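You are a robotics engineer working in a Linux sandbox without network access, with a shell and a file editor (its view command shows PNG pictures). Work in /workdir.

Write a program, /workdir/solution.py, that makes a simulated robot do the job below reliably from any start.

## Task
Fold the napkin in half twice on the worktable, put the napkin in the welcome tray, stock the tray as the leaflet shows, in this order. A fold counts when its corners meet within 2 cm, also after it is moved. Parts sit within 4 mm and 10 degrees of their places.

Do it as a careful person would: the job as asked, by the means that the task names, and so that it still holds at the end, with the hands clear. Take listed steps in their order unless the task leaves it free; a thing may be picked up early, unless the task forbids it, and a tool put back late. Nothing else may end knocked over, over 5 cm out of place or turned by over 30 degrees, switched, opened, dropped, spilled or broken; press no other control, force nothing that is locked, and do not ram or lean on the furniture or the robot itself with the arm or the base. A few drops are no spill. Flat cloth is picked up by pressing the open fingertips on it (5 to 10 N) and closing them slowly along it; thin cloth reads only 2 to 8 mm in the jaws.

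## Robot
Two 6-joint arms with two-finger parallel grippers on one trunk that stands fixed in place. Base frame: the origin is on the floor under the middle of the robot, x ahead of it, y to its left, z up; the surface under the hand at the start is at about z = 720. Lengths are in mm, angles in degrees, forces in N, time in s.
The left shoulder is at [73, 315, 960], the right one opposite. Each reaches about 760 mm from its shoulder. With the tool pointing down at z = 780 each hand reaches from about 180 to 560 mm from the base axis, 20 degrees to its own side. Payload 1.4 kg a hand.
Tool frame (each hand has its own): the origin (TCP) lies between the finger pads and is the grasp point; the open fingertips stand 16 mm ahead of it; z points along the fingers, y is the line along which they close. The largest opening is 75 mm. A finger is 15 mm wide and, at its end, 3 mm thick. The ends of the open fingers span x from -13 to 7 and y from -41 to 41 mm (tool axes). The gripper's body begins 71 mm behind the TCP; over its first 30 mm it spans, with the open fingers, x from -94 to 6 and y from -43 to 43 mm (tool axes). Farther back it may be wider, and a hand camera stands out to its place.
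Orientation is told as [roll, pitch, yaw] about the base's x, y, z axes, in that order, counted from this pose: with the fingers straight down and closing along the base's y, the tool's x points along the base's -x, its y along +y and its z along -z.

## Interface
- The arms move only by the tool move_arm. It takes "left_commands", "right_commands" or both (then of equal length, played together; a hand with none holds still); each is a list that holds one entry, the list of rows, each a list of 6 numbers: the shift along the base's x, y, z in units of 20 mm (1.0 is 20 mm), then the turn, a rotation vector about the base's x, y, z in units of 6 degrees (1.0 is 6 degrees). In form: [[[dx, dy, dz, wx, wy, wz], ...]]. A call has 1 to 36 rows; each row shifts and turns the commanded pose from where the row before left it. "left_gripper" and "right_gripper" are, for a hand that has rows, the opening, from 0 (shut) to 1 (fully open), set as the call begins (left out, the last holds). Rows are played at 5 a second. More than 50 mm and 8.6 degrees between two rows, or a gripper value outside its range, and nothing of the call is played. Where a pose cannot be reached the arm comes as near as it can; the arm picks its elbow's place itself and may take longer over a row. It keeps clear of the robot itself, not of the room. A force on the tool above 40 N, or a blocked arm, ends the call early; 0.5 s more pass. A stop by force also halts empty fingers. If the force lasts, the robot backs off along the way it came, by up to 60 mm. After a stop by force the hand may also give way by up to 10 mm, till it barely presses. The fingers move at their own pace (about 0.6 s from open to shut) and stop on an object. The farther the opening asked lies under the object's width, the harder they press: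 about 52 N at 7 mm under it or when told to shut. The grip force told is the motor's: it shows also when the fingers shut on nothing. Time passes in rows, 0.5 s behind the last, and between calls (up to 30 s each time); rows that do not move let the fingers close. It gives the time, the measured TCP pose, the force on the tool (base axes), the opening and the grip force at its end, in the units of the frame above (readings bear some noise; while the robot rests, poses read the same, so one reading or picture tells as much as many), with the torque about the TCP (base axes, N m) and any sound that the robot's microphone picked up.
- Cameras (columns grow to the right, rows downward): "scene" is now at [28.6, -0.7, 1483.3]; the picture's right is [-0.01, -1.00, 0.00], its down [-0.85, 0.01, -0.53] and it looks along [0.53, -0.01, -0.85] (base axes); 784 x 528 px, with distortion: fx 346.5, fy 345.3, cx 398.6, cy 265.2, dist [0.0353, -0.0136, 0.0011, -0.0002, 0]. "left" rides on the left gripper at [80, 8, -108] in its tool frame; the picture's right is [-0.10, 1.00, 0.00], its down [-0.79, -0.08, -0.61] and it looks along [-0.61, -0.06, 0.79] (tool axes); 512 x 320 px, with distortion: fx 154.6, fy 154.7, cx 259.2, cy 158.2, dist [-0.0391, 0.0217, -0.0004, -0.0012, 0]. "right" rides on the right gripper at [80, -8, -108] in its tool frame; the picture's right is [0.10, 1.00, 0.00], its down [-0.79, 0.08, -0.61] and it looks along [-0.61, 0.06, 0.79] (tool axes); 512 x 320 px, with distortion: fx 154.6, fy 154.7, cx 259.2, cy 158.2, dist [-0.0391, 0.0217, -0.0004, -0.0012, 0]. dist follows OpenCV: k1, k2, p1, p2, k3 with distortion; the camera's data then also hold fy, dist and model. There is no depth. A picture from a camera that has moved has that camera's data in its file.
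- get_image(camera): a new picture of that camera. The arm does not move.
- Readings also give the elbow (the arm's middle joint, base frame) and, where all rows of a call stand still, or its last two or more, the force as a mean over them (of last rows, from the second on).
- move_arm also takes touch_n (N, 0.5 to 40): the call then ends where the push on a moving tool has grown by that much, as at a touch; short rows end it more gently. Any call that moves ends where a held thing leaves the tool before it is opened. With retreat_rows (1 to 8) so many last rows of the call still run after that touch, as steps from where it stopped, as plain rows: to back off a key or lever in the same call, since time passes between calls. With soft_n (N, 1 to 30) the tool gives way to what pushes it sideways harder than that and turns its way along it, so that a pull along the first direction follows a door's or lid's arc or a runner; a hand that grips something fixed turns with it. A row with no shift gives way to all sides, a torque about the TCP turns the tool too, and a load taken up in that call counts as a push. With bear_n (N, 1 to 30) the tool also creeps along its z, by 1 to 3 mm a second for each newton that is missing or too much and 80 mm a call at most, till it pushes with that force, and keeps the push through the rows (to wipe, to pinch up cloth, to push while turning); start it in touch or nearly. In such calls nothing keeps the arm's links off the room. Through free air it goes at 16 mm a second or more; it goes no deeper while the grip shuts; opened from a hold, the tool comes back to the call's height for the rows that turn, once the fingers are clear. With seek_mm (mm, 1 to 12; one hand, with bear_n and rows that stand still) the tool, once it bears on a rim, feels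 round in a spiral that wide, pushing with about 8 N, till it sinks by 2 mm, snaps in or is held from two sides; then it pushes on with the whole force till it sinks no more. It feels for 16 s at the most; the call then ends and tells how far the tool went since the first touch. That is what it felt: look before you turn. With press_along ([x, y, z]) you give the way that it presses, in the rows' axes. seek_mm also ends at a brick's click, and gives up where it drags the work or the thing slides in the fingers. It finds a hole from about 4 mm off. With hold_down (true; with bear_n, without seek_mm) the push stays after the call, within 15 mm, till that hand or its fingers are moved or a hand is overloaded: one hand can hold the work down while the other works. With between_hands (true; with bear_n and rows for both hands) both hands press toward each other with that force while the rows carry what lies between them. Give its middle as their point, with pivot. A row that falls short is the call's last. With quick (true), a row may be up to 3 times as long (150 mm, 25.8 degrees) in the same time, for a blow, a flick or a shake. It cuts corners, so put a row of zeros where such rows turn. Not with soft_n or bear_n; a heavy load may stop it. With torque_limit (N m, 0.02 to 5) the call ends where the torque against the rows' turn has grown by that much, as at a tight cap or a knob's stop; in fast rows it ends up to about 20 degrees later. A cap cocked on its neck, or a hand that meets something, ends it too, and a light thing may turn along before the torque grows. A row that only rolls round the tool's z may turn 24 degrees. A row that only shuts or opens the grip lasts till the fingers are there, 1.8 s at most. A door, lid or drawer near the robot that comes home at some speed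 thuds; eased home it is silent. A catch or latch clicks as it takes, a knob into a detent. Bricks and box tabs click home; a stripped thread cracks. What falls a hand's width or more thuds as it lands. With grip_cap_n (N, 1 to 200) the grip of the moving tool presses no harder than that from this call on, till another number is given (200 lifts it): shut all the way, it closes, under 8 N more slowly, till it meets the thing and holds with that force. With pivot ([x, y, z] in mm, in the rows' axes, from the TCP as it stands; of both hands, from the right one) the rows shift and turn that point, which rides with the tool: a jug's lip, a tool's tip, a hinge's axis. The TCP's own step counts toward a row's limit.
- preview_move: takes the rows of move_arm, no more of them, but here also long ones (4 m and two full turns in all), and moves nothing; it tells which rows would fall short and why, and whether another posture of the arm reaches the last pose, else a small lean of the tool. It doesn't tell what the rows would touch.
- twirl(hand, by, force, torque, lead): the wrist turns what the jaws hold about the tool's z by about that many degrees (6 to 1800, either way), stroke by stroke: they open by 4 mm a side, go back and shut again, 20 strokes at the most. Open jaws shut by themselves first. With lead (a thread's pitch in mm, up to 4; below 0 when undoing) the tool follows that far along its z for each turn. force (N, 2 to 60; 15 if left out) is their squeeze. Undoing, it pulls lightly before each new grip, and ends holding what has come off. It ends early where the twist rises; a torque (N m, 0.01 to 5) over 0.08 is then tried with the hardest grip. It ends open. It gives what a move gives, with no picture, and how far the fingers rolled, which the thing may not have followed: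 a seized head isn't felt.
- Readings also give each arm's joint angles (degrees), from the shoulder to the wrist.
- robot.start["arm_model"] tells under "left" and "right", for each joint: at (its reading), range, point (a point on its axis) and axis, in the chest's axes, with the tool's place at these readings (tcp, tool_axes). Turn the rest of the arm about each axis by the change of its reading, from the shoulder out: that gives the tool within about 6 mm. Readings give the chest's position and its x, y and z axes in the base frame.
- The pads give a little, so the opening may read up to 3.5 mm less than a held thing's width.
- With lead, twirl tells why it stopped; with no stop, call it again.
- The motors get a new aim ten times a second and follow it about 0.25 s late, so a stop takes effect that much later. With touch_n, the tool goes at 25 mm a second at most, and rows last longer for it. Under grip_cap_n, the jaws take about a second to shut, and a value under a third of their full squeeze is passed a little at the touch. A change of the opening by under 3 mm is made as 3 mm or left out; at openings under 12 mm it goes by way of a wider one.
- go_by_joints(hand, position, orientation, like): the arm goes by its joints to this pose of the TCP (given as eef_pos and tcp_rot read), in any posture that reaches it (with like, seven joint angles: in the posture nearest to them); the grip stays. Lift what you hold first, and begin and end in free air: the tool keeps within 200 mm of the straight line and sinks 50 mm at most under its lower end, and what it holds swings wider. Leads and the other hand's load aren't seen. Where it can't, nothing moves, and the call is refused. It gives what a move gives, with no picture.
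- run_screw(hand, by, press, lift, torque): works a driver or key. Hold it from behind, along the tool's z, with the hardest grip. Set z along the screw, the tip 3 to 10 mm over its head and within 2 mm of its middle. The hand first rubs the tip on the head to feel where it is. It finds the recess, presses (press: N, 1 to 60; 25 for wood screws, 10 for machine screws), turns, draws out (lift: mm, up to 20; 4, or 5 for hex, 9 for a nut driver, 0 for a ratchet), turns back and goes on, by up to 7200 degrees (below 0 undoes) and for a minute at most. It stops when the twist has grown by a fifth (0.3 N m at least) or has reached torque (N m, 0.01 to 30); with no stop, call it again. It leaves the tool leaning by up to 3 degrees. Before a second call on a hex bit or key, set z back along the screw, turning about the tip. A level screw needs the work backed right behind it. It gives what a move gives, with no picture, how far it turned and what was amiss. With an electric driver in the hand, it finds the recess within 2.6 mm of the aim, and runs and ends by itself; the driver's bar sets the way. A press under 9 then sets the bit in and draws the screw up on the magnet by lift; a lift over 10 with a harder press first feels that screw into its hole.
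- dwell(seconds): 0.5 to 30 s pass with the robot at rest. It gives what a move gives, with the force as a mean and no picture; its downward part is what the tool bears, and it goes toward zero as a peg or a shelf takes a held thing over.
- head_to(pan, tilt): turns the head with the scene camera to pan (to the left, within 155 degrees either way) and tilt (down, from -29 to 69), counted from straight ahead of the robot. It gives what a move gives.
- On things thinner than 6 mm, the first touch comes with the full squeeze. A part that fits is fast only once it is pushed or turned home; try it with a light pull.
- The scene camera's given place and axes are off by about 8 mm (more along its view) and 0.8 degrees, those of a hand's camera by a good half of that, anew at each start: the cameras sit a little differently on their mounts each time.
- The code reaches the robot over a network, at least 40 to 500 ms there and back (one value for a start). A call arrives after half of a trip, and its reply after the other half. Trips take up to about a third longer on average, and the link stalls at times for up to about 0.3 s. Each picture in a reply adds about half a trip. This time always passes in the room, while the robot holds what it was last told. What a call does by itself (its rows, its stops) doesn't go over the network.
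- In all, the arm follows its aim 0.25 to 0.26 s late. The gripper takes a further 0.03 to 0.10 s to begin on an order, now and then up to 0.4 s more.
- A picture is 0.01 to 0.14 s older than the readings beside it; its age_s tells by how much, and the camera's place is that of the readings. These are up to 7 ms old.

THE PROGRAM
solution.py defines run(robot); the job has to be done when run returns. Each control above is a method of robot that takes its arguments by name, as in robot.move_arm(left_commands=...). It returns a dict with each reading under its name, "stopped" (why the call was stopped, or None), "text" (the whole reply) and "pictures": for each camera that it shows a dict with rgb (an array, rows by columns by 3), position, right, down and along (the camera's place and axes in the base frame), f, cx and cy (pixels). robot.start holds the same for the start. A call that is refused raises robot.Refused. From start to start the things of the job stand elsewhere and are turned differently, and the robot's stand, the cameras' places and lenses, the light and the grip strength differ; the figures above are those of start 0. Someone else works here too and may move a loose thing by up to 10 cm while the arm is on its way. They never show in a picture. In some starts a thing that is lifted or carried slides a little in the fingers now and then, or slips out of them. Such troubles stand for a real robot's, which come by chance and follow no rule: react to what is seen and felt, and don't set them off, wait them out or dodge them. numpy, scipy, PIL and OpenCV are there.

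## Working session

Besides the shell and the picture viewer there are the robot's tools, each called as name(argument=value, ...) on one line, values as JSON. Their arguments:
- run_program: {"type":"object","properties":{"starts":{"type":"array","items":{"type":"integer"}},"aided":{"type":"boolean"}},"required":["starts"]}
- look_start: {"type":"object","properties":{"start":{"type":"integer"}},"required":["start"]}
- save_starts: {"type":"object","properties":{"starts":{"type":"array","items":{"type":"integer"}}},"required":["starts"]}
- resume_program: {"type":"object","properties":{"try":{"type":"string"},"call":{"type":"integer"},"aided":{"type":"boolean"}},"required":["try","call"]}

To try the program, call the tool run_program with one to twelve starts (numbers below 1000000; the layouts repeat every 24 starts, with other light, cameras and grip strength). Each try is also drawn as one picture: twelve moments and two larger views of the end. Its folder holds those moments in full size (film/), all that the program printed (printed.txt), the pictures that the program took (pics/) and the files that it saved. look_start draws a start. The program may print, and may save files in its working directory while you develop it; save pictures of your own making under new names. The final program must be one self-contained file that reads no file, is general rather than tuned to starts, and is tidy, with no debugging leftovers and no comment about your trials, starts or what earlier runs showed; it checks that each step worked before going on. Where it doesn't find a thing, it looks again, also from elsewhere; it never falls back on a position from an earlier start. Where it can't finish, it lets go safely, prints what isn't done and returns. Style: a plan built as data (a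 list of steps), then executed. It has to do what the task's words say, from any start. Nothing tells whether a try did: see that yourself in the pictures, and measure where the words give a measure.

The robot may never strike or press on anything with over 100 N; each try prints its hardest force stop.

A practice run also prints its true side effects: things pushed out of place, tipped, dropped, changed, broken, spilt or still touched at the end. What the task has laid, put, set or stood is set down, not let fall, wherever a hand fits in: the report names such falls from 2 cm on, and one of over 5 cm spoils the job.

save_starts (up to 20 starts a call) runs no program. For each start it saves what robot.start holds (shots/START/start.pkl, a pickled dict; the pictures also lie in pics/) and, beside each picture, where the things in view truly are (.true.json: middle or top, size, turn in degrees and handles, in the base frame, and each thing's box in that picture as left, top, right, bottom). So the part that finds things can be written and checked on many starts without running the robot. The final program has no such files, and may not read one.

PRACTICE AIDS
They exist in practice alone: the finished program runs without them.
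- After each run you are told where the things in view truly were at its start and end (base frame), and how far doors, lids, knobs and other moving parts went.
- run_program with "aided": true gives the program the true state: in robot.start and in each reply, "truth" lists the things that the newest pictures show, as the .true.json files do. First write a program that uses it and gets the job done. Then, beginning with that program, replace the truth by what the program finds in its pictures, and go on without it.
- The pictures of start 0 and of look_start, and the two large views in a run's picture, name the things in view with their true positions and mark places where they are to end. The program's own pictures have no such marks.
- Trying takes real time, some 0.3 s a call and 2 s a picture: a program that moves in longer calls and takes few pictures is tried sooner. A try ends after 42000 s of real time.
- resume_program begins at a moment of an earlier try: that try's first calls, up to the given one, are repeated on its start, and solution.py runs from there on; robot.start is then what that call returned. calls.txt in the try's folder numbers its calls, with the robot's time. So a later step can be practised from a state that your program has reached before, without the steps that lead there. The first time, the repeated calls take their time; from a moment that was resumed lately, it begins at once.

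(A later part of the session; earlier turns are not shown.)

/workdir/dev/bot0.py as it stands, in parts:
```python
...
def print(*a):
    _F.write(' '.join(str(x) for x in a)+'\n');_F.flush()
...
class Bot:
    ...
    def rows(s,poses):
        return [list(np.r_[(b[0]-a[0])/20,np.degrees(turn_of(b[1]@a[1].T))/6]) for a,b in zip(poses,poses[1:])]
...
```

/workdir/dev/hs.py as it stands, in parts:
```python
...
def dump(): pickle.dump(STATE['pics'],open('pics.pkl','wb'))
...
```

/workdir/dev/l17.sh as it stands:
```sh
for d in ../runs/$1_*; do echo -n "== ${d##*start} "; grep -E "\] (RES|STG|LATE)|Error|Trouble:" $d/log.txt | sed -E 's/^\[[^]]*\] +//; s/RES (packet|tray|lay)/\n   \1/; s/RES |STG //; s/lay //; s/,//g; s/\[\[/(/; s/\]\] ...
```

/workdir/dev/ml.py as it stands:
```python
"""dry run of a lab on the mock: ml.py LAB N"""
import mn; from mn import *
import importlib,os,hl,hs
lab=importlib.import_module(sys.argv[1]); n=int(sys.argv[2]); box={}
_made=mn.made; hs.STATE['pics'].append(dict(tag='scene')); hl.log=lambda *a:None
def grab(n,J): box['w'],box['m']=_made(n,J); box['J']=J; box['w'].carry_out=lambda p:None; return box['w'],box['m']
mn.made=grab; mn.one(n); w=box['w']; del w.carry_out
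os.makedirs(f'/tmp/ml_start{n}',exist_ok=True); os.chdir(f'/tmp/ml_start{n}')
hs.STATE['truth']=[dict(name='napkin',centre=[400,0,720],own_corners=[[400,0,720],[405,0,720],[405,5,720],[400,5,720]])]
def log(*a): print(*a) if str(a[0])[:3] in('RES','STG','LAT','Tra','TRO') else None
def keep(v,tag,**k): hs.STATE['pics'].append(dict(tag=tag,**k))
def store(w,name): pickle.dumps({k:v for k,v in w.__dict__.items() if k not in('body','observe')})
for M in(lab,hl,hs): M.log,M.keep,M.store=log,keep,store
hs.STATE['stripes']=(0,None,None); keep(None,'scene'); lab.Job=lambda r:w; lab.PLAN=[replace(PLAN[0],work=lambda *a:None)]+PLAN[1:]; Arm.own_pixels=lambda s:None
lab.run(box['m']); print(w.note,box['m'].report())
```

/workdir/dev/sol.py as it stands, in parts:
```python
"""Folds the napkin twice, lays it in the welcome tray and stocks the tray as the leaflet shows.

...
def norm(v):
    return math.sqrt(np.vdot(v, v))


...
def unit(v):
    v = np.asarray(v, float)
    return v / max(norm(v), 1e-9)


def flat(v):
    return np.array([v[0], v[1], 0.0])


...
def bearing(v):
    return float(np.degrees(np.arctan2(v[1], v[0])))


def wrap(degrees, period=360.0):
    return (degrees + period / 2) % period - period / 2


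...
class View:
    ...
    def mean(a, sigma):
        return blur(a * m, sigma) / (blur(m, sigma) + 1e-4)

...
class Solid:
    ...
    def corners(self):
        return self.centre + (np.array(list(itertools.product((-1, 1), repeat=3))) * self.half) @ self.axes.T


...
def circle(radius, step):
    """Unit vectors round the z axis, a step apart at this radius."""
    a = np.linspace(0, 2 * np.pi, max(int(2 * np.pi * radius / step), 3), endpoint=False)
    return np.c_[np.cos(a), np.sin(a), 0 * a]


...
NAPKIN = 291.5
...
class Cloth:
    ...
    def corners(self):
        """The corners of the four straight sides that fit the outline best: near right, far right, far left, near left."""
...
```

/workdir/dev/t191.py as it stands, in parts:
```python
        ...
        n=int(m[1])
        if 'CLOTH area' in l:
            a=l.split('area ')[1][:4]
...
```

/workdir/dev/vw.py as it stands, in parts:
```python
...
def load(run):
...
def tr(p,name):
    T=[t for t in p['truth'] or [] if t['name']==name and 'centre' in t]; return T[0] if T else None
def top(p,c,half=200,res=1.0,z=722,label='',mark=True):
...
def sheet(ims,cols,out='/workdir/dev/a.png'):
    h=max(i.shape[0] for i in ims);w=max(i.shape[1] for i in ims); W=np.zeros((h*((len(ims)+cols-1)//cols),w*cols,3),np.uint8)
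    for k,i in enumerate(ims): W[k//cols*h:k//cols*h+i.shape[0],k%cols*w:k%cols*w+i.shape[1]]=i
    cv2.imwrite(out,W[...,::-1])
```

```bash
cd /workdir/dev; for d in ../runs/114_*; do echo -n "${d##*start}: "; grep -E "DID" $d/log.txt | python3 -c "
import sys,re
out=[]
for l in sys.stdin:
    m=re.match(r'\[(\d+) \d+s (\d+)r\] DID (\w+) (\w+) gaps \[([^\]]*)\]',l)
    if not m: continue
    g=sorted(map(int,m[5].split(','))); k=m[3]; ok='+' if m[4]=='True' else '-'
    out.append({'spread':f'| S@{m[1]}','fold_once':f'f{ok}{g[0]}/{g[1]}','swivel':f'w{ok}','fold_again':f'P{ok}{g[5]}','pat':f'p{ok}{g[5]}','put_in_tray':f'T{ok}{g[5]}'}[k])
print(*out,end=' ')"; tail -1 $d/log.txt | cut -c1-22; done
```

```text
1009: | S@388 f+10/13 w+ P-26 | S@867 f+14/20 w+ P-24 | S@1092 f+11/15 w+ P-25 | S@1387 f+9/17 w+ P+16 p+16 [1868 4323s 11503r] LA
1011: | S@469 f+3/7 w+ P-28 | S@785 f+9/15 w- | S@962 f-17/28 | S@1141 f+15/28 w+ P-56 [1660 4278s 11580r] LA
1012: | S@102 f+10/14 w+ P-28 | S@562 f+2/9 w+ P+12 p+11 T+14 [1154 2880s 5562r] END
1013: | S@105 | S@156 f+6/7 w+ P+9 p+9 T+11 [733 1637s 2451r] END
1014: | S@119 f+3/12 w+ P-24 | S@466 f-9/12 | S@669 f-20/28 | S@820 f+11/12 w+ P-30 [1862 4410s 11562r] LA
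1016: | S@117 f+4/6 w+ P-23 | S@363 f+4/9 w+ P+25 p+26 T-45 | S@592 | S@645 f+9/15 w+ P-26 | S@1160 f+5/6 w+ P-21 | S@1336 f+10/16 w+ P-28 [1842 4255s 11542r] LA
1018: | S@193 f+2/12 w+ P-32 [1725 4685s 11591r] LA
1021: | S@100 f+5/16 w+ P+17 p+18 T+53 [835 1685s 2469r] END
1023: | S@101 | S@185 f+5/10 w+ P+13 p+11 | S@782 f+3/20 w+ P+31 p+33 T+34 [1301 2954s 6116r] END
1025: | S@227 f+10/14 w+ P-29 | S@1449 f+18/28 w+ P+35 p+36 T+34 [2018 5081s 10316r] EN
1027: | S@108 f+5/13 w+ P-43 | S@802 f+5/8 w+ P+17 p+17 T+17 [1432 3486s 6685r] END
1029: | S@1047 f+1/16 w+ P-31 | S@1223 f+2/4 w+ P-17 | S@1378 f+8/16 w+ P-42 | S@1618 f+12/21 w- [1869 4448s 11510r] LA
```

```bash
cd /workdir/dev; cat vw.py | cut -c1-260; cat src/g_cloth.py | sed -n '/^class Bend/,$p' | head -130; for s in 130_start1129 130_start1135 130_start1147 130_start1156; do echo "== $s"; grep -E "CLOTH|TROUBLE" ../runs/$s/log.txt | sed -E 's/^\[([0-9]+) [^]]*\] /\1 /; s/CLOTH area //; s/sides.*blunt//; s/gaps.*//; s/\. +/ /g; s/\[ +/[/; s/\.\]/]/' | cut -c1-50 | tr '\n' ';'; echo; done
```

```text
import sys,pickle,glob; sys.path.insert(0,'/workdir/dev')
from sol import *
def load(run):
    d=glob.glob(f'/workdir/runs/{run}')[0]; F=glob.glob(d+'/pics.pkl') or sorted(glob.glob(d+'/pics.part.*'))
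    P=pickle.loads(b''.join(open(f,'rb').read() for f in F))
    import os
    calls=[int(l.split()[0]) for l in open(d+'/calls.txt') if 'get_image' in l]
    files=sorted((f for f in os.listdir(d+'/pics') if f.endswith('png') and not f.startswith('000')),key=lambda f:int(f.split('_')[0])); M=dict(zip(calls,files))
    if len(files)<len(calls): c=calls[-len(files):]; o=c[1]-int(P[0]['view'].file.split('_')[0]); M={k-o:f for k,f in zip(c,files)}
    for p in P:
        if p['view'].rgb is None:
            f=M[int(p['view'].file.split('_')[0])]; assert f.split('_')[1]==p['view'].file.split('_')[1]; p['view'].file=f
            v=p['view']; del v.rgb; v.__class__=Lazy; v.dir=d
            if p.get('hand') is not None and p['hand'].ndim==1: p['hand']=np.unpackbits(p['hand']).reshape(320,512)>0
    return P
class Lazy(View):
    def rgb(s): return np.ascontiguousarray(cv2.imread(s.dir+'/pics/'+s.file)[...,::-1])
def tr(p,name):
    T=[t for t in p['truth'] or [] if t['name']==name and 'centre' in t]; return T[0] if T else None
def top(p,c,half=200,res=1.0,z=722,label='',mark=True):
    s=np.arange(half,-half,-res); x,y=np.meshgrid(c[0]+s,c[1]+s,indexing='ij'); v=p['view']
    P=np.stack([x,y,np.full(x.shape,z)],-1); uv=v.project(P)
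    im=cv2.remap(v.rgb,uv[...,0].astype('f4'),uv[...,1].astype('f4'),cv2.INTER_CUBIC)
    t=tr(p,'napkin')
    if t and mark:
        for i,k in enumerate(t['own_corners']):
            k=v.p+(np.array(k)-v.p)*(z-v.p[2])/(k[2]-v.p[2]); q=(int((c[1]+half-k[1])/res),int((c[0]+half-k[0])/res))
            cv2.circle(im,q,3,(0,0,255),-1); cv2.putText(im,str(i),(q[0]+5,q[1]),0,.5,(0,0,255),1)
    cv2.putText(im,label,(3,14),0,.5,(0,90,0),2); return im
def sheet(ims,cols,out='/workdir/dev/a.png'):
    h=max(i.shape[0] for i in ims);w=max(i.shape[1] for i in ims); W=np.zeros((h*((len(ims)+cols-1)//cols),w*cols,3),np.uint8)
    for k,i in enumerate(ims): W[k//cols*h:k//cols*h+i.shape[0],k%cols*w:k%cols*w+i.shape[1]]=i
    cv2.imwrite(out,W[...,::-1])
class Bend:
    """A convex bend of an outline: its point, the ways along the outline from it, and its angle."""
    point: np.ndarray
    ahead: np.ndarray
    behind: np.ndarray
    angle: float
    index: int

    @property
    def inward(self):
        return heading(bearing(self.ahead) + self.angle / 2)

    @property
    def hold(self):
        """Where to pinch it, and the hand's yaw."""
        inset = np.clip(19 / np.tan(np.radians(self.angle / 2)), 15, 38)
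        return self.point + inset * self.inward, bearing(self.inward)


@dataclass
class Cloth:
    """The napkin's outline on the table, counter-clockwise, a point every two millimetres.

    `weave` holds, for each point, four times the direction of the checks beside it as a complex number.
    `redness` is the pattern at the `points` inside the outline.
    """
    outline: np.ndarray
    weave: np.ndarray
    points: np.ndarray
    redness: np.ndarray

    def phase(self, point, across):
        """How far a point lies beyond the middle of the nearest red stripe, counted along `across`."""
        d = self.points - point
        weights = np.exp(-(d @ across / 20) ** 2 / 2 - (d @ np.cross(Z, across) / 25) ** 2 / 2)
        return -np.angle((weights * self.redness) @ np.exp(2j * np.pi * (d @ across) / CHECK)) * CHECK / (2 * np.pi)

    def on_border(self, points, across):
        """The points moved along `across` onto the nearest border between a red and a white stripe."""
        phases = np.array([self.phase(point, across) for point in points])
        border = np.sign(np.sin(2 * np.pi * phases / CHECK).sum()) * CHECK / 4
        return [point + wrap(border - phase, CHECK) * across for point, phase in zip(points, phases)]

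    @property
    def area(self):
        return cv2.contourArea(self.outline[:, :2].astype(np.float32))

    @property
    def middle(self):
        m = cv2.moments(self.outline[:, :2].astype(np.float32))
        return np.array([m['m10'] / m['m00'], m['m01'] / m['m00'], TABLE_Z])

    def corners(self):
        """The corners of the four straight sides that fit the outline best: near right, far right, far left, near left."""
        box = cv2.boxPoints(cv2.minAreaRect(self.outline[:, :2].astype(np.float32))).astype(float)
        box = np.c_[box, np.full(4, TABLE_Z)]
        box = box[np.argsort([bearing(p - box.mean(0)) for p in box])]
        sides, tangents = [], np.roll(self.outline, -2, axis=0) - np.roll(self.outline, 2, axis=0)
        for a, b in zip(box, np.roll(box, -1, axis=0)):
            u = unit(b - a)
            n = np.cross(Z, u)
            s, d = (self.outline - a) @ u, (self.outline - a) @ n
            near = (np.abs(s / norm(b - a) - 0.5) < 0.42) & (d < 0.4 * np.abs((box - a) @ n).max()) & (tangents @ u > 6.5)
            slope, offset = np.polyfit(s[near], d[near], 1) if near.sum() > 5 else (0, 0)
            sides.append((a + offset * n, u + slope * n))
        return np.array([p + u * np.linalg.lstsq(np.c_[u, -v], q - p, rcond=None)[0][0]
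                         for (p, u), (q, v) in zip(sides[-1:] + sides[:-1], sides)])

    def sides(self):
        """The lengths of the right, far, left and near side."""
        corners = self.corners()
        return np.linalg.norm(np.roll(corners, -1, axis=0) - corners, axis=1)

    def bends(self):
        n = 14
        ahead, behind = (np.roll(self.outline, k, axis=0) - self.outline for k in (-n, n))
        angles = np.degrees(np.arctan2(np.cross(ahead, behind)[:, 2], (ahead * behind).sum(1))) % 360
        bends = []
        for i in np.flatnonzero((angles == ndimage.minimum_filter1d(angles, 2 * n + 1, mode='wrap')) & (angles < 165)):
            sides = [self.outline.take(i + way * np.arange(4, 24), axis=0, mode='wrap') for way in (1, -1)]
            u, v = (unit(side[10:].mean(0) - side[:10].mean(0)) for side in sides)
            along = np.linalg.lstsq(np.c_[u, -v], sides[1].mean(0) - sides[0].mean(0), rcond=None)[0][0]
            tip = sides[0].mean(0) + along * u - self.outline[i]
            bends.append(Bend(self.outline[i] + unit(tip) * min(norm(tip), 6), u, v, (bearing(v) - bearing(u)) % 360, i))
        return [bend for bend in bends if bend.angle < 165]

    def alignment(self, indices, way):
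        """How well the checks beside these points of the outline follow a direction, from -1 to 1."""
        return (self.weave.take(indices, mode='wrap') * np.exp(-4j * np.radians(bearing(way)))).real.mean()

    def squareness(self, bend):
        """How much a bend looks like one of the napkin's own corners, from 0 to 1."""
        steps = np.arange(4, 24)
        aligned = min(self.alignment(bend.index + steps, bend.ahead), self.alignment(bend.index - steps, bend.behind))
        return np.clip(aligned / 0.6, 0, 1) * np.clip((35 - abs(bend.angle - 88)) / 20, 0, 1)

    def hems(self):
        """Stretches of the outline between two bends as (merit, start, end). Long, straight ones along the checks are best."""
        found = []
        for a, b in itertools.permutations(self.bends(), 2):
            chord = b.point - a.point
            part = np.arange(a.index, a.index + (b.index - a.index) % len(self.outline)) % len(self.outline)
            if 110 < norm(chord) < 1.25 * NAPKIN and 2 * len(part) < 1.5 * norm(chord):
                off = np.abs((self.outline[part] - a.point) @ np.cross(Z, unit(chord)))
                merit = norm(chord) * (0.3 + 0.7 * self.alignment(part, chord)) - 2.5 * off.mean()
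                merit += sum(50 * self.squareness(bend) - 0.4 * max(bend.angle - 100, 0) for bend in (a, b))
                found.append((merit - 3 * max(norm(chord) - NAPKIN - 14, 0), a, b))
        return sorted(found, key=lambda hem: -hem[0])

    def far_sides(self):
        """For a heap: pairs of bends, far enough apart for two hands, as (merit, right, left). The farthest are best."""
        return [(2 * (a.point[0] + b.point[0]), a, b) for a, b in itertools.permutations(self.bends(), 2)
                if b.point[1] - a.point[1] > 105]


def stripe_phase(view, hidden_by, point, across):
    """How far a point of flat cloth lies beyond the middle of the nearest red stripe in a hand's picture."""
    s, d = np.meshgrid(np.arange(-1.5 * CHECK, 1.5 * CHECK + 0.1, 0.5), np.arange(-14, 15.0))
    uv = view.project(point + s[..., None] * across + d[..., None] * np.cross(Z, across))
    L, shown = logs(sample(view.rgb, uv)), sample(hidden_by.astype(np.float32), uv) < 0.01
    waves = np.stack([np.ones_like(s), np.cos(2 * np.pi * s / CHECK), np.sin(2 * np.pi * s / CHECK)], -1)
    _, cos, sin = np.linalg.lstsq(waves[shown], (L[..., 0] - L[..., 1])[shown], rcond=None)[0]
    HOOK('stripes', math.hypot(cos, sin), sample(view.rgb, uv) * shown[..., None], view)
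    if math.hypot(cos, sin) < 0.03:
        raise Trouble('the napkin is not where it was seen')
    return -math.atan2(sin, cos) * CHECK / (2 * np.pi)


def find_cloth(view, table, ignored, height):
    """The largest patch of red and white checks on the table, outside the `ignored` cells; None if there is none."""
== 130_start1129
26 0.20  [8 56 6 31] ;39 TROUBLE the napkin is not in the fingers ['lay';43 0.19  [13 26 2 40] ;64 0.63  [7 4 21 23] ;65 0.63  [9 3 22 23] ;86 0.77  [5 8 10 3] ;101 0.78  [0 2 6 2] ;114 0.83  [2 6 4 1] ;127 0.81  [1 10 2 2] ;128 0.81  [1 10 2 2] ;148 0.83  [7 1 2 17] ;161 0.80  [3 3 5 16] ;176 0.86  [3 1 3 8] ;191 0.83  [2 2 1 4] ;192 0.83  [2 2 1 4] ;210 0.80  [2 1 4 1] ;225 0.79  [6 4 3 3] ;240 0.87  [2 3 2 1] ;253 0.85  [2 4 2 2] ;254 0.85  [3 4 2 2] ;274 0.74  [4 1 1 8] ;288 0.73  [1 1 1 4] ;289 0.73  [1 1 1 5] ;306 0.69  [4 1 2 7] ;307 0.69  [4 1 2 7] ;329 0.87  [5 2 10 16] ;
== 130_start1135
27 0.20  [9 51 5 33] ;43 0.20  [8 51 4 31] ;66 0.74  [9 0 9 12] ;66 TROUBLE the corners are out of reach ['spread',;67 0.74  [9 2 9 12] ;86 0.81  [8 7 8 0] ;101 0.87  [3 1 1 3] ;116 0.88  [1 1 1 6] ;117 0.88  [0 1 1 5] ;137 0.87  [9 5 4 3] ;152 0.88  [5 1 4 1] ;167 0.87  [7 2 3 1] ;168 0.87  [8 2 3 2] ;187 0.83  [8 6 3 1] ;202 0.89  [1 3 4 3] ;217 0.87  [1 0 1 1] ;218 0.87  [1 0 1 2] ;240 0.81  [9 21 5 1] ;255 0.84  [2 2 3 3] ;270 0.90  [2 3 2 1] ;284 0.90  [1 1 2 1] ;285 0.90  [2 1 2 1] ;305 0.91  [11 4 4 11] ;320 0.94  [8 3 6 9] ;334 0.97  [8 1 2 7] ;348 0.95  [6 1 1 4] ;349 0.95  [6 0 0 6] ;
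== 130_start1147
16 0.20  [33 10 54 6] ;31 0.20  [7 32 9 56] ;55 0.75  [8 2 14 7] ;69 0.77  [5 1 5 6] ;69 TROUBLE the corners are out of reach ['spread',;70 0.77  [6 1 5 5] ;89 0.85  [9 4 2 1] ;104 0.90  [2 2 4 2] ;118 0.92  [2 1 4 1] ;133 0.93  [1 2 4 2] ;134 0.93  [1 1 4 2] ;154 0.89  [7 0 2 5] ;168 0.89  [7 1 1 1] ;181 0.92  [5 4 0 3] ;196 0.90  [7 1 2 0] ;197 0.90  [6 1 2 0] ;216 0.88  [3 2 4 2] ;231 0.92  [2 3 9 8] ;243 0.93  [1 7 8 3] ;244 0.93  [1 7 8 3] ;267 TROUBLE the napkin is not in the fingers ['lay;271 0.93  [4 12 20 1] ;287 0.86  [5 5 6 21] ;302 0.92  [2 11 7 9] ;315 0.94  [3 6 7 7] ;330 0.97  [1 1 5 6] ;345 0.96  [2 1 5 4] ;
== 130_start1156
27 0.20  [6 30 10 54] ;39 TROUBLE the napkin is not in the fingers ['lay';42 0.20  [4 6 3 21] ;65 0.63  [32 9 29 12] ;66 0.63  [16 7 30 13] ;85 0.90  [11 13 7 22] ;100 0.94  [4 3 1 17] ;115 0.97  [4 3 3 15] ;127 0.98  [4 3 2 16] ;128 0.98  [4 2 2 16] ;146 0.92  [5 6 3 6] ;161 0.93  [2 9 3 2] ;176 0.98  [1 16 3 3] ;189 0.97  [2 13 4 1] ;190 0.97  [2 14 4 1] ;200 TROUBLE stopped in row 4 (left hand): the held;203 0.91  [7 2 1 13] ;236 0.88  [20 13 11 4] ;251 0.90  [17 8 16 1] ;265 0.91  [16 10 16 1] ;266 0.91  [16 10 16 1] ;288 0.92  [7 5 7 8] ;302 0.95  [5 1 6 7] ;317 0.98  [5 2 16 7] ;330 0.98  [3 1 15 6] ;331 0.98  [3 1 15 7] ;
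```

```bash
cd /workdir/dev; cat > t202.py <<'E'
from vw import *
ims=[]
for a in sys.argv[1:]:
    r,lo,hi=(a.split(':')+['0','99999'])[:3]; P=load(r); last=-9
    S=[p for p in P if p.get('seen') and int(lo)<=p['n']<=int(hi)]
    for p,q in zip(S,S[1:]+[None]):
        if q and q['n']-p['n']<=1: continue
        c=p['cloth'].middle; H=185; res=1.6; im=top(p,c,H,res,label=f"{p['n']} {p['cloth'].area/NAPKIN**2:.2f}")
        for k in p.get('pinches',[]):
            u=(int((c[1]+H-k.point[1])/res),int((c[0]+H-k.point[0])/res)); cv2.circle(im,u,5,(0,200,0) if k.slide is None else (255,255,0),2)
        ims.append(im)
sheet(ims,8)
E
python t202.py 130_start1129 130_start1135
```

```text
(no output)
```

View /workdir/dev/a.png

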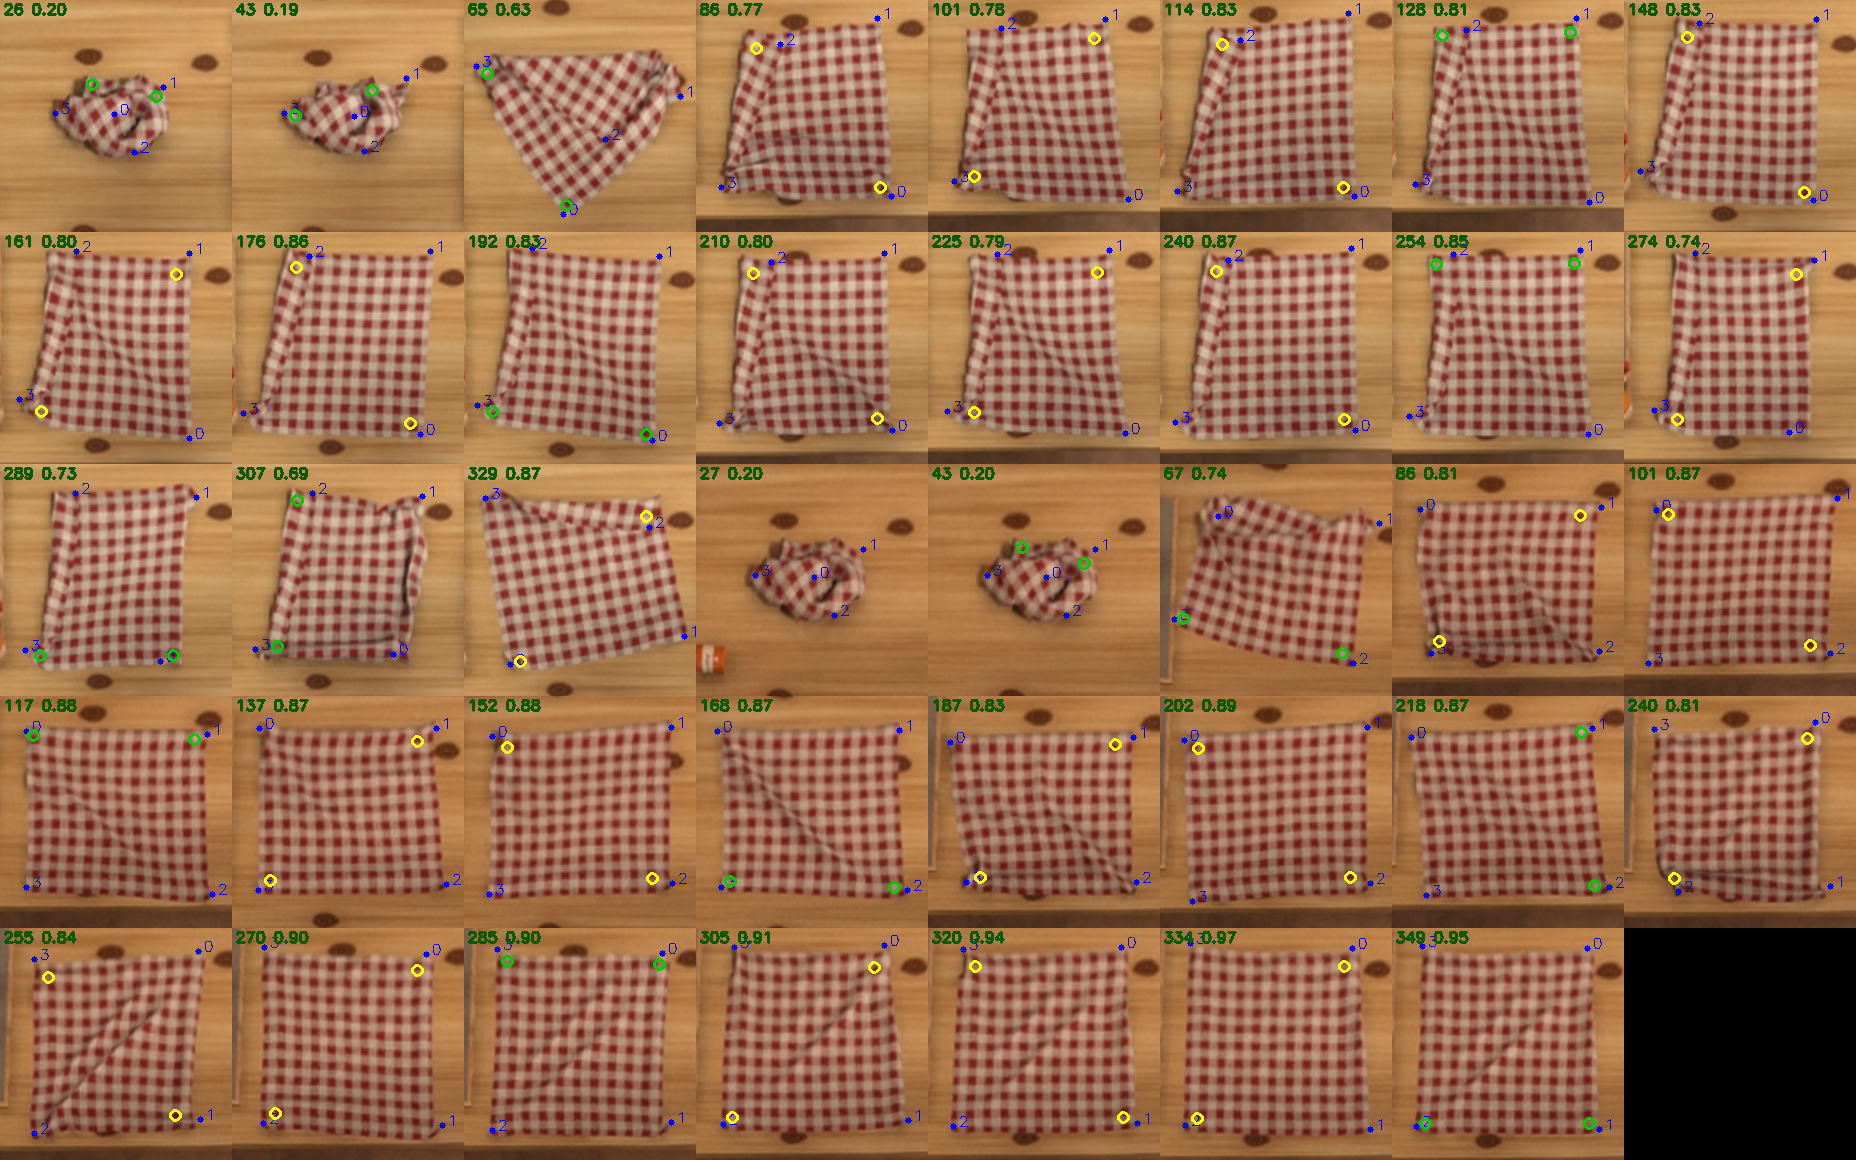

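```bash
cd /workdir/dev; cat > t203.py <<'E'
from vw import *
ims=[]
for a in sys.argv[1:]:
    r,lo,hi=(a.split(':')+['0','99999'])[:3]; P=load(r)
    S=[p for p in P if p.get('seen') and int(lo)<=p['n']<=int(hi) and p.get('pinches') and p['pinches'][0].slide is None]
    for p in S:
        c=p['cloth'].middle; H=176; res=1.76; y=tr(p,'welcome tray'); off=flat(p['tray'].centre-y['centre']) if y else 0
        im=top(p,c,H,res,label=f"{p['n']} {p['cloth'].area/NAPKIN**2:.2f}",mark=False); px=lambda k:(int((c[1]+H-k[1])/res),int((c[0]+H-k[0])/res))
        for k in p.get('pinches',[]): cv2.circle(im,px(k.point),5,(0,200,0),2)
        for i,k in enumerate(tr(p,'napkin')['own_corners']): q=px(k+off); cv2.circle(im,q,3,(0,0,255),-1); cv2.putText(im,f'{i}',(q[0]+4,q[1]),0,.45,(0,0,255),1)
        ims.append(im)
print(len(ims)); sheet(ims[:60],10)
E
python t203.py 114_start1018:280:1300 114_start1025:300:1450 114_start1029:0:1050 114_start1014:900:1500
```

```text
98
```

View /workdir/dev/a.png

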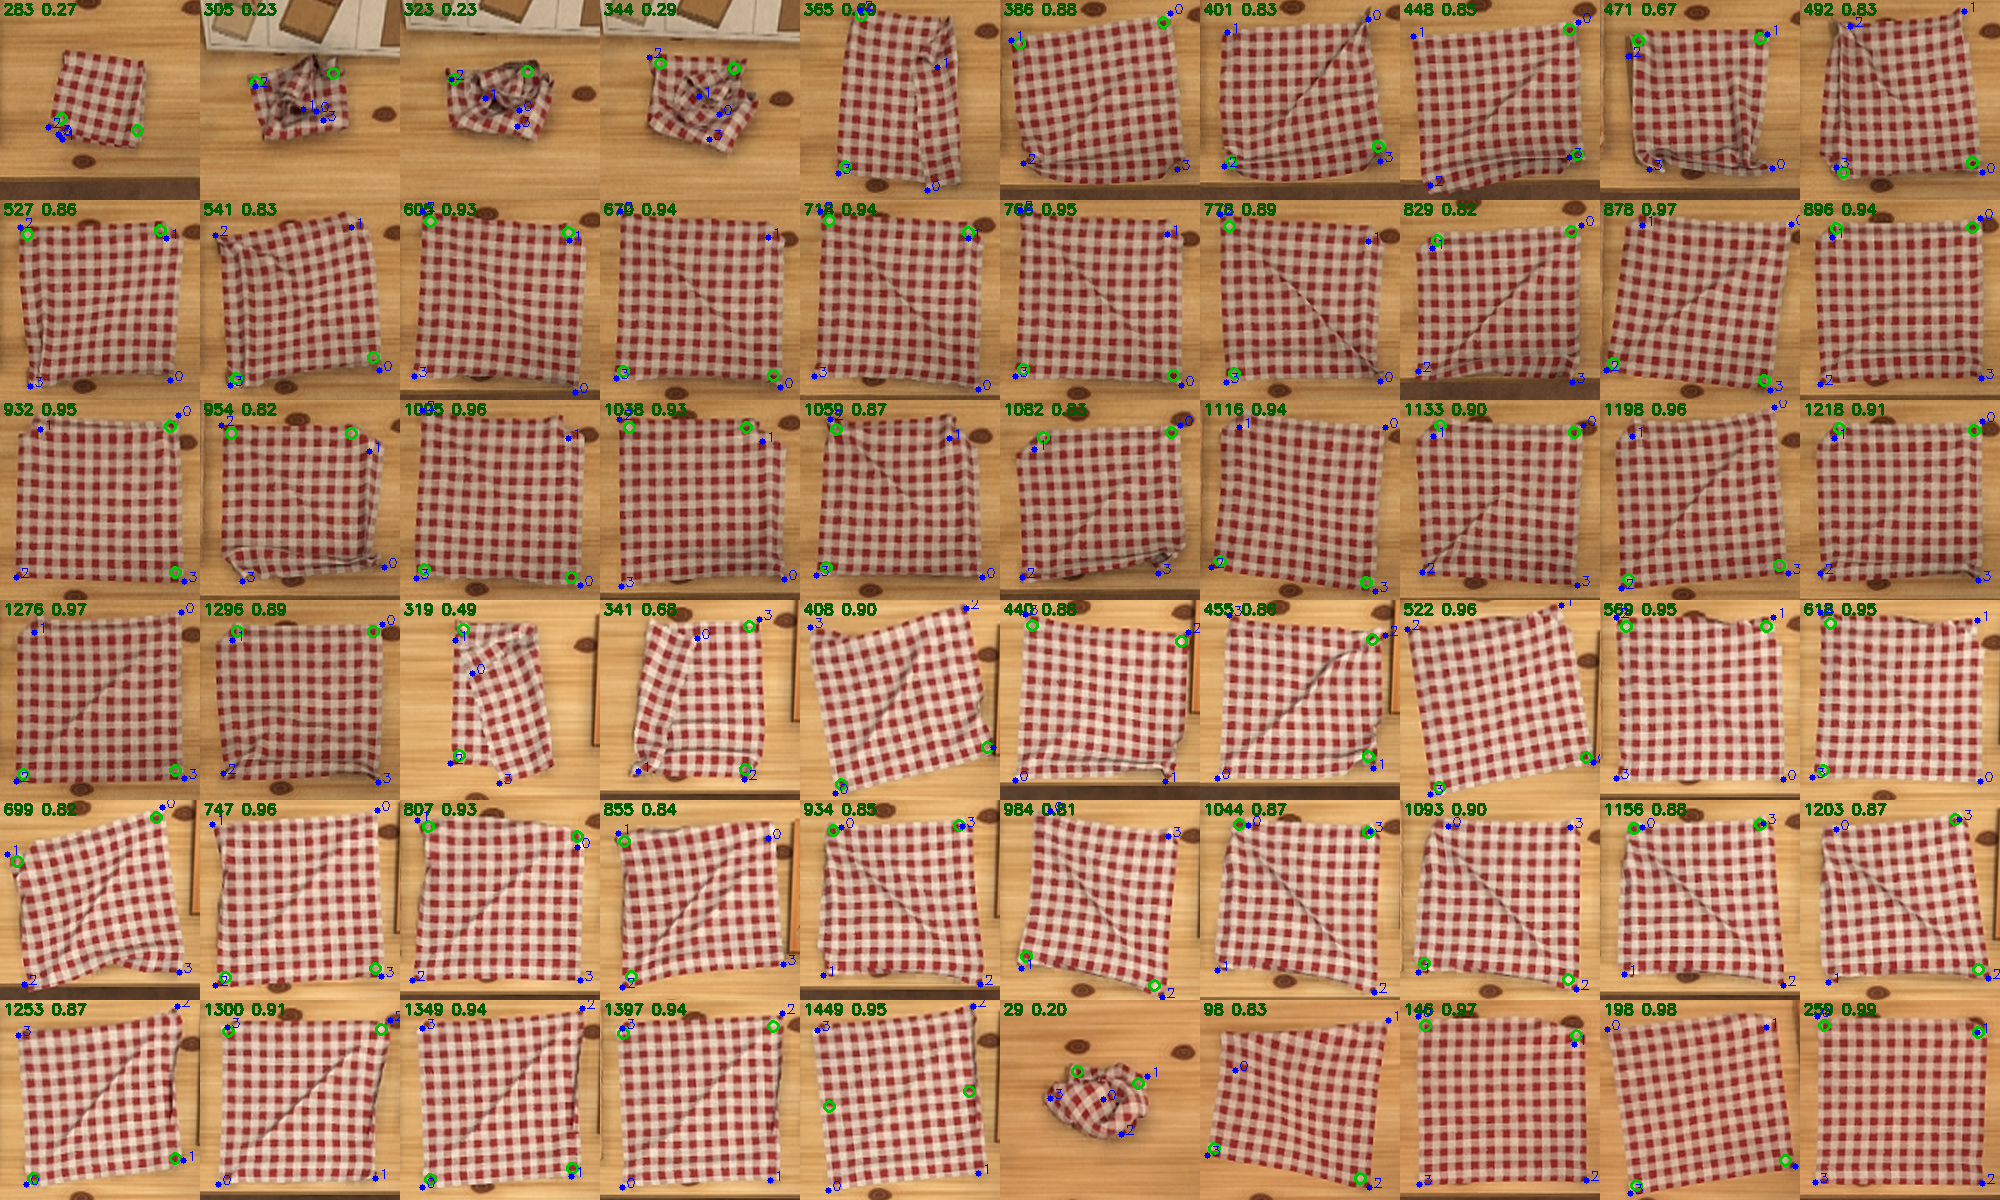

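```bash
cd /workdir/dev; cat > t204.py <<'E'
from vw import *
R=[]
for d in sorted(sum([glob.glob(f'../runs/{r}_*') for r in ('095','114','119','122','125','127','128','129','130')],[])):
    try: P=load(d.split('/')[-1])
    except Exception as e: print(d,e); continue
    S=[p for p in P if p.get('seen') and tr(p,'napkin')]; seq=[]
    for p in S:
        y=tr(p,'welcome tray'); off=flat(p['tray'].centre-y['centre']) if y else 0; c=p['cloth']
        C=np.array(tr(p,'napkin')['own_corners'],float)+off; T=[t for t in p['truth'] if t['name']=='worktable']
        seq.append(dict(run=d.split('/')[-1],n=p['n'],C=C,K=c.corners(),area=c.area/NAPKIN**2,outline=c.outline.astype('f4'),layers=p.get('layers'),near=T[0]['top'][0]-400 if T else None,
            pin=[(k.point,getattr(k,'slide',None) is not None,k.exact) for k in p.get('pinches',[])],grips=p.get('grips')))
    R.append(seq)
pickle.dump(R,open('spreads.pkl','wb')); print(len(R),sum(map(len,R)))
E
time python t204.py 2>&1 | tail -5 | cut -c1-200
```

```text
108 2839
real	0m4.683s
user	0m2.947s
sys	0m1.571s
```

```bash
cd /workdir/dev; cat > t205.py <<'E'
from vw import *
import collections
R=pickle.load(open('spreads.pkl','rb'))
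def st(s):
    out=[]
    for c in s['C']:
        k=s['K'][np.linalg.norm(s['K']-c,axis=1).argmin()]; ins=flat(c-k)@unit(s['K'].mean(0)-k); d=norm(flat(c-k))
        out.append('ok' if d<17 or ins<8 else ('U' if c[2]<=721.5 else 'O')+('big' if d>50 else ''))
    return out
T=collections.defaultdict(collections.Counter)
for seq in R:
    for a,b in zip(seq,seq[1:]):
        if not a['pin'] or a['pin'][0][2] or min(a['area'],b['area'])<0.75 or len(a['pin'])<2: continue
        sa,sb=st(a),st(b); pull=a['pin'][0][1]
        for i in range(4):
            held=min(norm(flat(p[0]-a['C'][i])) for p in a['pin'])<75
            if pull: role='pulled' if held else 'idle'
            else:
                away=np.mean(b['grips'],0)[0]>b['K'].mean(0)[0]
                role=('held' if held else 'trail')+('-away' if away else '-toward')
            T[sa[i],role][sb[i]]+=1
for k in sorted(T): n=sum(T[k].values()); print(k,n,{a:round(v/n,2) for a,v in T[k].most_common()})
E
python t205.py
```

```text
('O', 'held-away') 18 {'ok': 0.5, 'O': 0.28, 'U': 0.17, 'Obig': 0.06}
('O', 'held-toward') 9 {'ok': 0.44, 'O': 0.33, 'U': 0.22}
('O', 'idle') 80 {'O': 0.64, 'ok': 0.25, 'U': 0.1, 'Obig': 0.01}
('O', 'pulled') 79 {'O': 0.58, 'ok': 0.22, 'U': 0.18, 'Obig': 0.03}
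('O', 'trail-away') 14 {'O': 0.57, 'ok': 0.36, 'U': 0.07}
('O', 'trail-toward') 19 {'O': 0.68, 'ok': 0.21, 'U': 0.05, 'Obig': 0.05}
('Obig', 'held-away') 2 {'Ubig': 0.5, 'O': 0.5}
('Obig', 'held-toward') 1 {'O': 1.0}
('Obig', 'idle') 2 {'Obig': 1.0}
('Obig', 'pulled') 12 {'Obig': 0.42, 'ok': 0.25, 'Ubig': 0.17, 'U': 0.08, 'O': 0.08}
('Obig', 'trail-away') 1 {'O': 1.0}
('Obig', 'trail-toward') 8 {'U': 0.38, 'ok': 0.38, 'O': 0.12, 'Obig': 0.12}
('U', 'held-away') 39 {'U': 0.54, 'ok': 0.26, 'O': 0.15, 'Obig': 0.03, 'Ubig': 0.03}
('U', 'held-toward') 9 {'ok': 0.56, 'U': 0.22, 'O': 0.22}
('U', 'idle') 135 {'U': 0.72, 'ok': 0.21, 'O': 0.07, 'Obig': 0.01}
('U', 'pulled') 130 {'U': 0.67, 'ok': 0.22, 'O': 0.08, 'Ubig': 0.03}
('U', 'trail-away') 23 {'ok': 0.48, 'U': 0.35, 'O': 0.13, 'Ubig': 0.04}
('U', 'trail-toward') 44 {'U': 0.5, 'ok': 0.34, 'O': 0.11, 'Obig': 0.02, 'Ubig': 0.02}
('Ubig', 'held-away') 9 {'U': 0.67, 'Ubig': 0.33}
('Ubig', 'idle') 29 {'Ubig': 0.9, 'U': 0.1}
('Ubig', 'pulled') 36 {'Ubig': 0.89, 'U': 0.08, 'ok': 0.03}
('Ubig', 'trail-away') 5 {'ok': 1.0}
('Ubig', 'trail-toward') 37 {'ok': 0.65, 'U': 0.19, 'Ubig': 0.11, 'Obig': 0.03, 'O': 0.03}
('ok', 'held-away') 174 {'ok': 0.97, 'U': 0.02, 'O': 0.01}
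('ok', 'held-toward') 237 {'ok': 0.9, 'U': 0.06, 'O': 0.03, 'Ubig': 0.01}
('ok', 'idle') 1329 {'ok': 0.99, 'U': 0.01, 'O': 0.0}
('ok', 'pulled') 1308 {'ok': 0.97, 'U': 0.02, 'O': 0.01}
('ok', 'trail-away') 199 {'ok': 0.96, 'O': 0.03, 'U': 0.01}
('ok', 'trail-toward') 148 {'ok': 0.89, 'U': 0.08, 'O': 0.03, 'Ubig': 0.01}
```

```bash
cd /workdir/dev; cat > t206.py <<'E'
from vw import *
import collections
R=pickle.load(open('spreads.pkl','rb'))
def ear(s,i):
    c=s['C'][i]; k=s['K'][np.linalg.norm(s['K']-c,axis=1).argmin()]; return round(flat(c-k)@unit(s['K'].mean(0)-k))
T=collections.defaultdict(list)
for seq in R:
    L=[j for j,s in enumerate(seq[:-1]) if s['pin'] and not s['pin'][0][1]]; rows=[[] for _ in range(4)]
    for j,k in zip(L,L[1:]):
        a,b,e=seq[j],seq[j+1],seq[k]
        if a['pin'][0][2]: 
            for r in rows: r.append('F')
            continue
        if not b['grips']: continue
        away=np.mean(b['grips'],0)[0]>b['K'].mean(0)[0]; two=len(a['pin'])==2
        spin=abs(wrap(bearing(a['pin'][0][0]-a['pin'][1][0])-90)) if two else 0
        cls='<.3' if a['area']<.3 else '<.6' if a['area']<.6 else '<.8' if a['area']<.8 else '<.92' if a['area']<.92 else '>.92'
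        T[cls,('away' if away else 'toward') if two else 'one',int(spin>45)].append((e['pin'][0][2],b['area'],e['area'],e['n']-a['n']))
        for i in range(4):
            held=min(norm(flat(p[0]-a['C'][i])) for p in a['pin'])<75
            rows[i].append(('HA' if away else 'HT') if held else ('ta' if away else 'tt')); x=ear(e,i) if e['area']>.75 else 0
            rows[i][-1]+=f"{x}{'uo'[int(e['C'][i][2]>721.5)]}" if x>14 else '.'
    for i,r in enumerate(rows):
        if sum(x[-1] in'uo' for x in r)>=5: print(seq[0]['run'],i,*r)
for k in sorted(T): v=np.array(T[k],float); print(k,len(v),v.mean(0).round(2))
E
python t206.py | cut -c1-330
```

```text
114_start1009 1 HA. HA. tt17u HA17u tt20u tt26u tt16o HA15u tt. F tt. F HA. HA. HT. ta. HT. ta. HT. ta. HT. ta. F tt. F HA. ta. HT. ta. tt. HA. F tt. F HA. ta. ta. ta. HA. tt. F tt. F HA. ta. HA. HA. HA. tt. HA. ta33u ta. HT.
114_start1016 2 ta. HT. F tt. F HA. HT. ta. HT. F tt. F HA. tt. HA. HT. HA. tt. HA. F tt. F HT. HT. ta. ta. HT. tt. ta. HA. tt. HA. tt. HA. tt. HA. tt. HA. tt. F tt. F HA. ta. tt. F tt. F HA. HT. HA. tt. ta27u HT24o ta27o HT41o ta16u HT22u
114_start1018 1 HA. tt. HA. F tt. F HT. ta. HA. ta. tt. HA. tt. tt. HA. tt43u HA42u tt34u HA34u tt34u HA34u tt35u tt34u HA32u tt41u HA43u tt46o HA38u tt49o HA55o tt43u HA41u tt47u HA36u tt42u HA35u tt42u HA38u tt45u HA51o tt40u HA. tt. ta. tt. HA. tt. HA35u tt. ta. tt. HA33o
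114_start1018 3 HA. HT. ta. F tt. F HT. ta. ta. ta. HT18o ta20o HT33o HT. ta39o HT. ta. HT. ta. HT. ta. HT. HT. ta. HT. ta. HT23u ta. HT. ta. HT22u ta. HT. ta. HT. ta. HT. ta. HT. ta. HT. ta. HT. ta. HT. ta. HT. ta. HT. ta. tt. ta53o
114_start1025 0 HA. HA. ta. tt. HA. F tt. F HA. tt. ta. HT. ta. ta. HT. ta. tt. HA. tt32u HA29o tt24u HA. tt33u HA35u tt26u HA21u ta. HT. ta. HT. ta. F tt. F HA.
114_start1025 3 HA. HA. HA. tt. HA. F tt. F HA. tt. HA. tt. HA. ta. HT. ta. HT. ta. HT. ta. tt16u HA17u tt17u HA16u tt15u HA. HA. tt. HA. tt. HA. F HT. F HA.
114_start1029 0 HA56u tt. HA. tt. HA. tt. ta. HT. ta. HT. ta16u HT15u ta16u HT. ta. HT. ta16u HT17u ta19u ta18u HT16u ta. F tt. F HA. HA. tt. F tt. F HA. tt. F tt. F HA. HA. ta. ta. HA. HA. ta. F tt. HT. ta. HA. HA. ta.
114_start1029 1 HA. tt37u HA30u tt28u HA25u tt16o HA. tt. HA. tt. HA. tt15o HA. tt. HA. tt. HA21o tt23o ta26o HA. tt. ta. F tt. F HA. HA. tt. F tt. F HA. HT. F tt. F HA. ta. ta. ta. ta. HA. HA. F tt. HT. ta. ta. ta. ta.
122_start1073 0 HA. HA. HT. HT20o ta. HT. tt. HA. tt27u HA49u HA59u tt34u HA.
122_start1073 1 HA. HA. HT. tt49u HA49u tt41u tt52u HA65u tt55u HA48u ta51u tt54u HA36u
122_start1073 3 HA. HA. tt. HT. ta. HT. HT16u ta25o HT19u ta25u HA16u HT. ta19u
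('<.3', 'away', 0) 187 [1.000e-02 5.000e-01 5.100e-01 2.705e+01]
('<.3', 'away', 1) 3 [ 0.    0.33  0.33 22.  ]
('<.3', 'one', 0) 72 [ 0.    0.27  0.27 16.82]
('<.3', 'toward', 0) 9 [ 0.    0.2   0.2  20.56]
('<.3', 'toward', 1) 1 [ 0.    0.27  0.27 15.  ]
('<.6', 'away', 0) 25 [ 0.2   0.54  0.54 20.48]
('<.6', 'away', 1) 25 [ 0.12  0.57  0.58 27.28]
('<.6', 'one', 0) 3 [ 0.    0.37  0.37 14.33]
('<.6', 'toward', 0) 123 [ 0.64  0.59  0.61 24.58]
('<.6', 'toward', 1) 32 [ 0.12  0.66  0.68 30.94]
('<.8', 'away', 0) 41 [ 0.1   0.8   0.8  38.56]
('<.8', 'away', 1) 16 [ 0.25  0.82  0.85 44.88]
('<.8', 'one', 0) 2 [ 0.    0.35  0.35 17.  ]
('<.8', 'toward', 0) 61 [ 0.48  0.82  0.87 42.08]
('<.8', 'toward', 1) 22 [ 0.14  0.76  0.78 38.05]
('<.92', 'away', 0) 49 [ 0.12  0.88  0.9  46.63]
('<.92', 'away', 1) 11 [ 0.09  0.84  0.86 43.09]
('<.92', 'toward', 0) 52 [ 0.17  0.84  0.88 44.85]
('<.92', 'toward', 1) 17 [ 0.06  0.8   0.82 41.29]
('>.92', 'away', 0) 36 [ 0.39  0.9   0.93 49.78]
('>.92', 'away', 1) 3 [ 0.67  0.9   0.95 50.  ]
('>.92', 'toward', 0) 31 [ 0.26  0.89  0.93 43.  ]
('>.92', 'toward', 1) 8 [ 0.    0.8   0.85 49.88]
```

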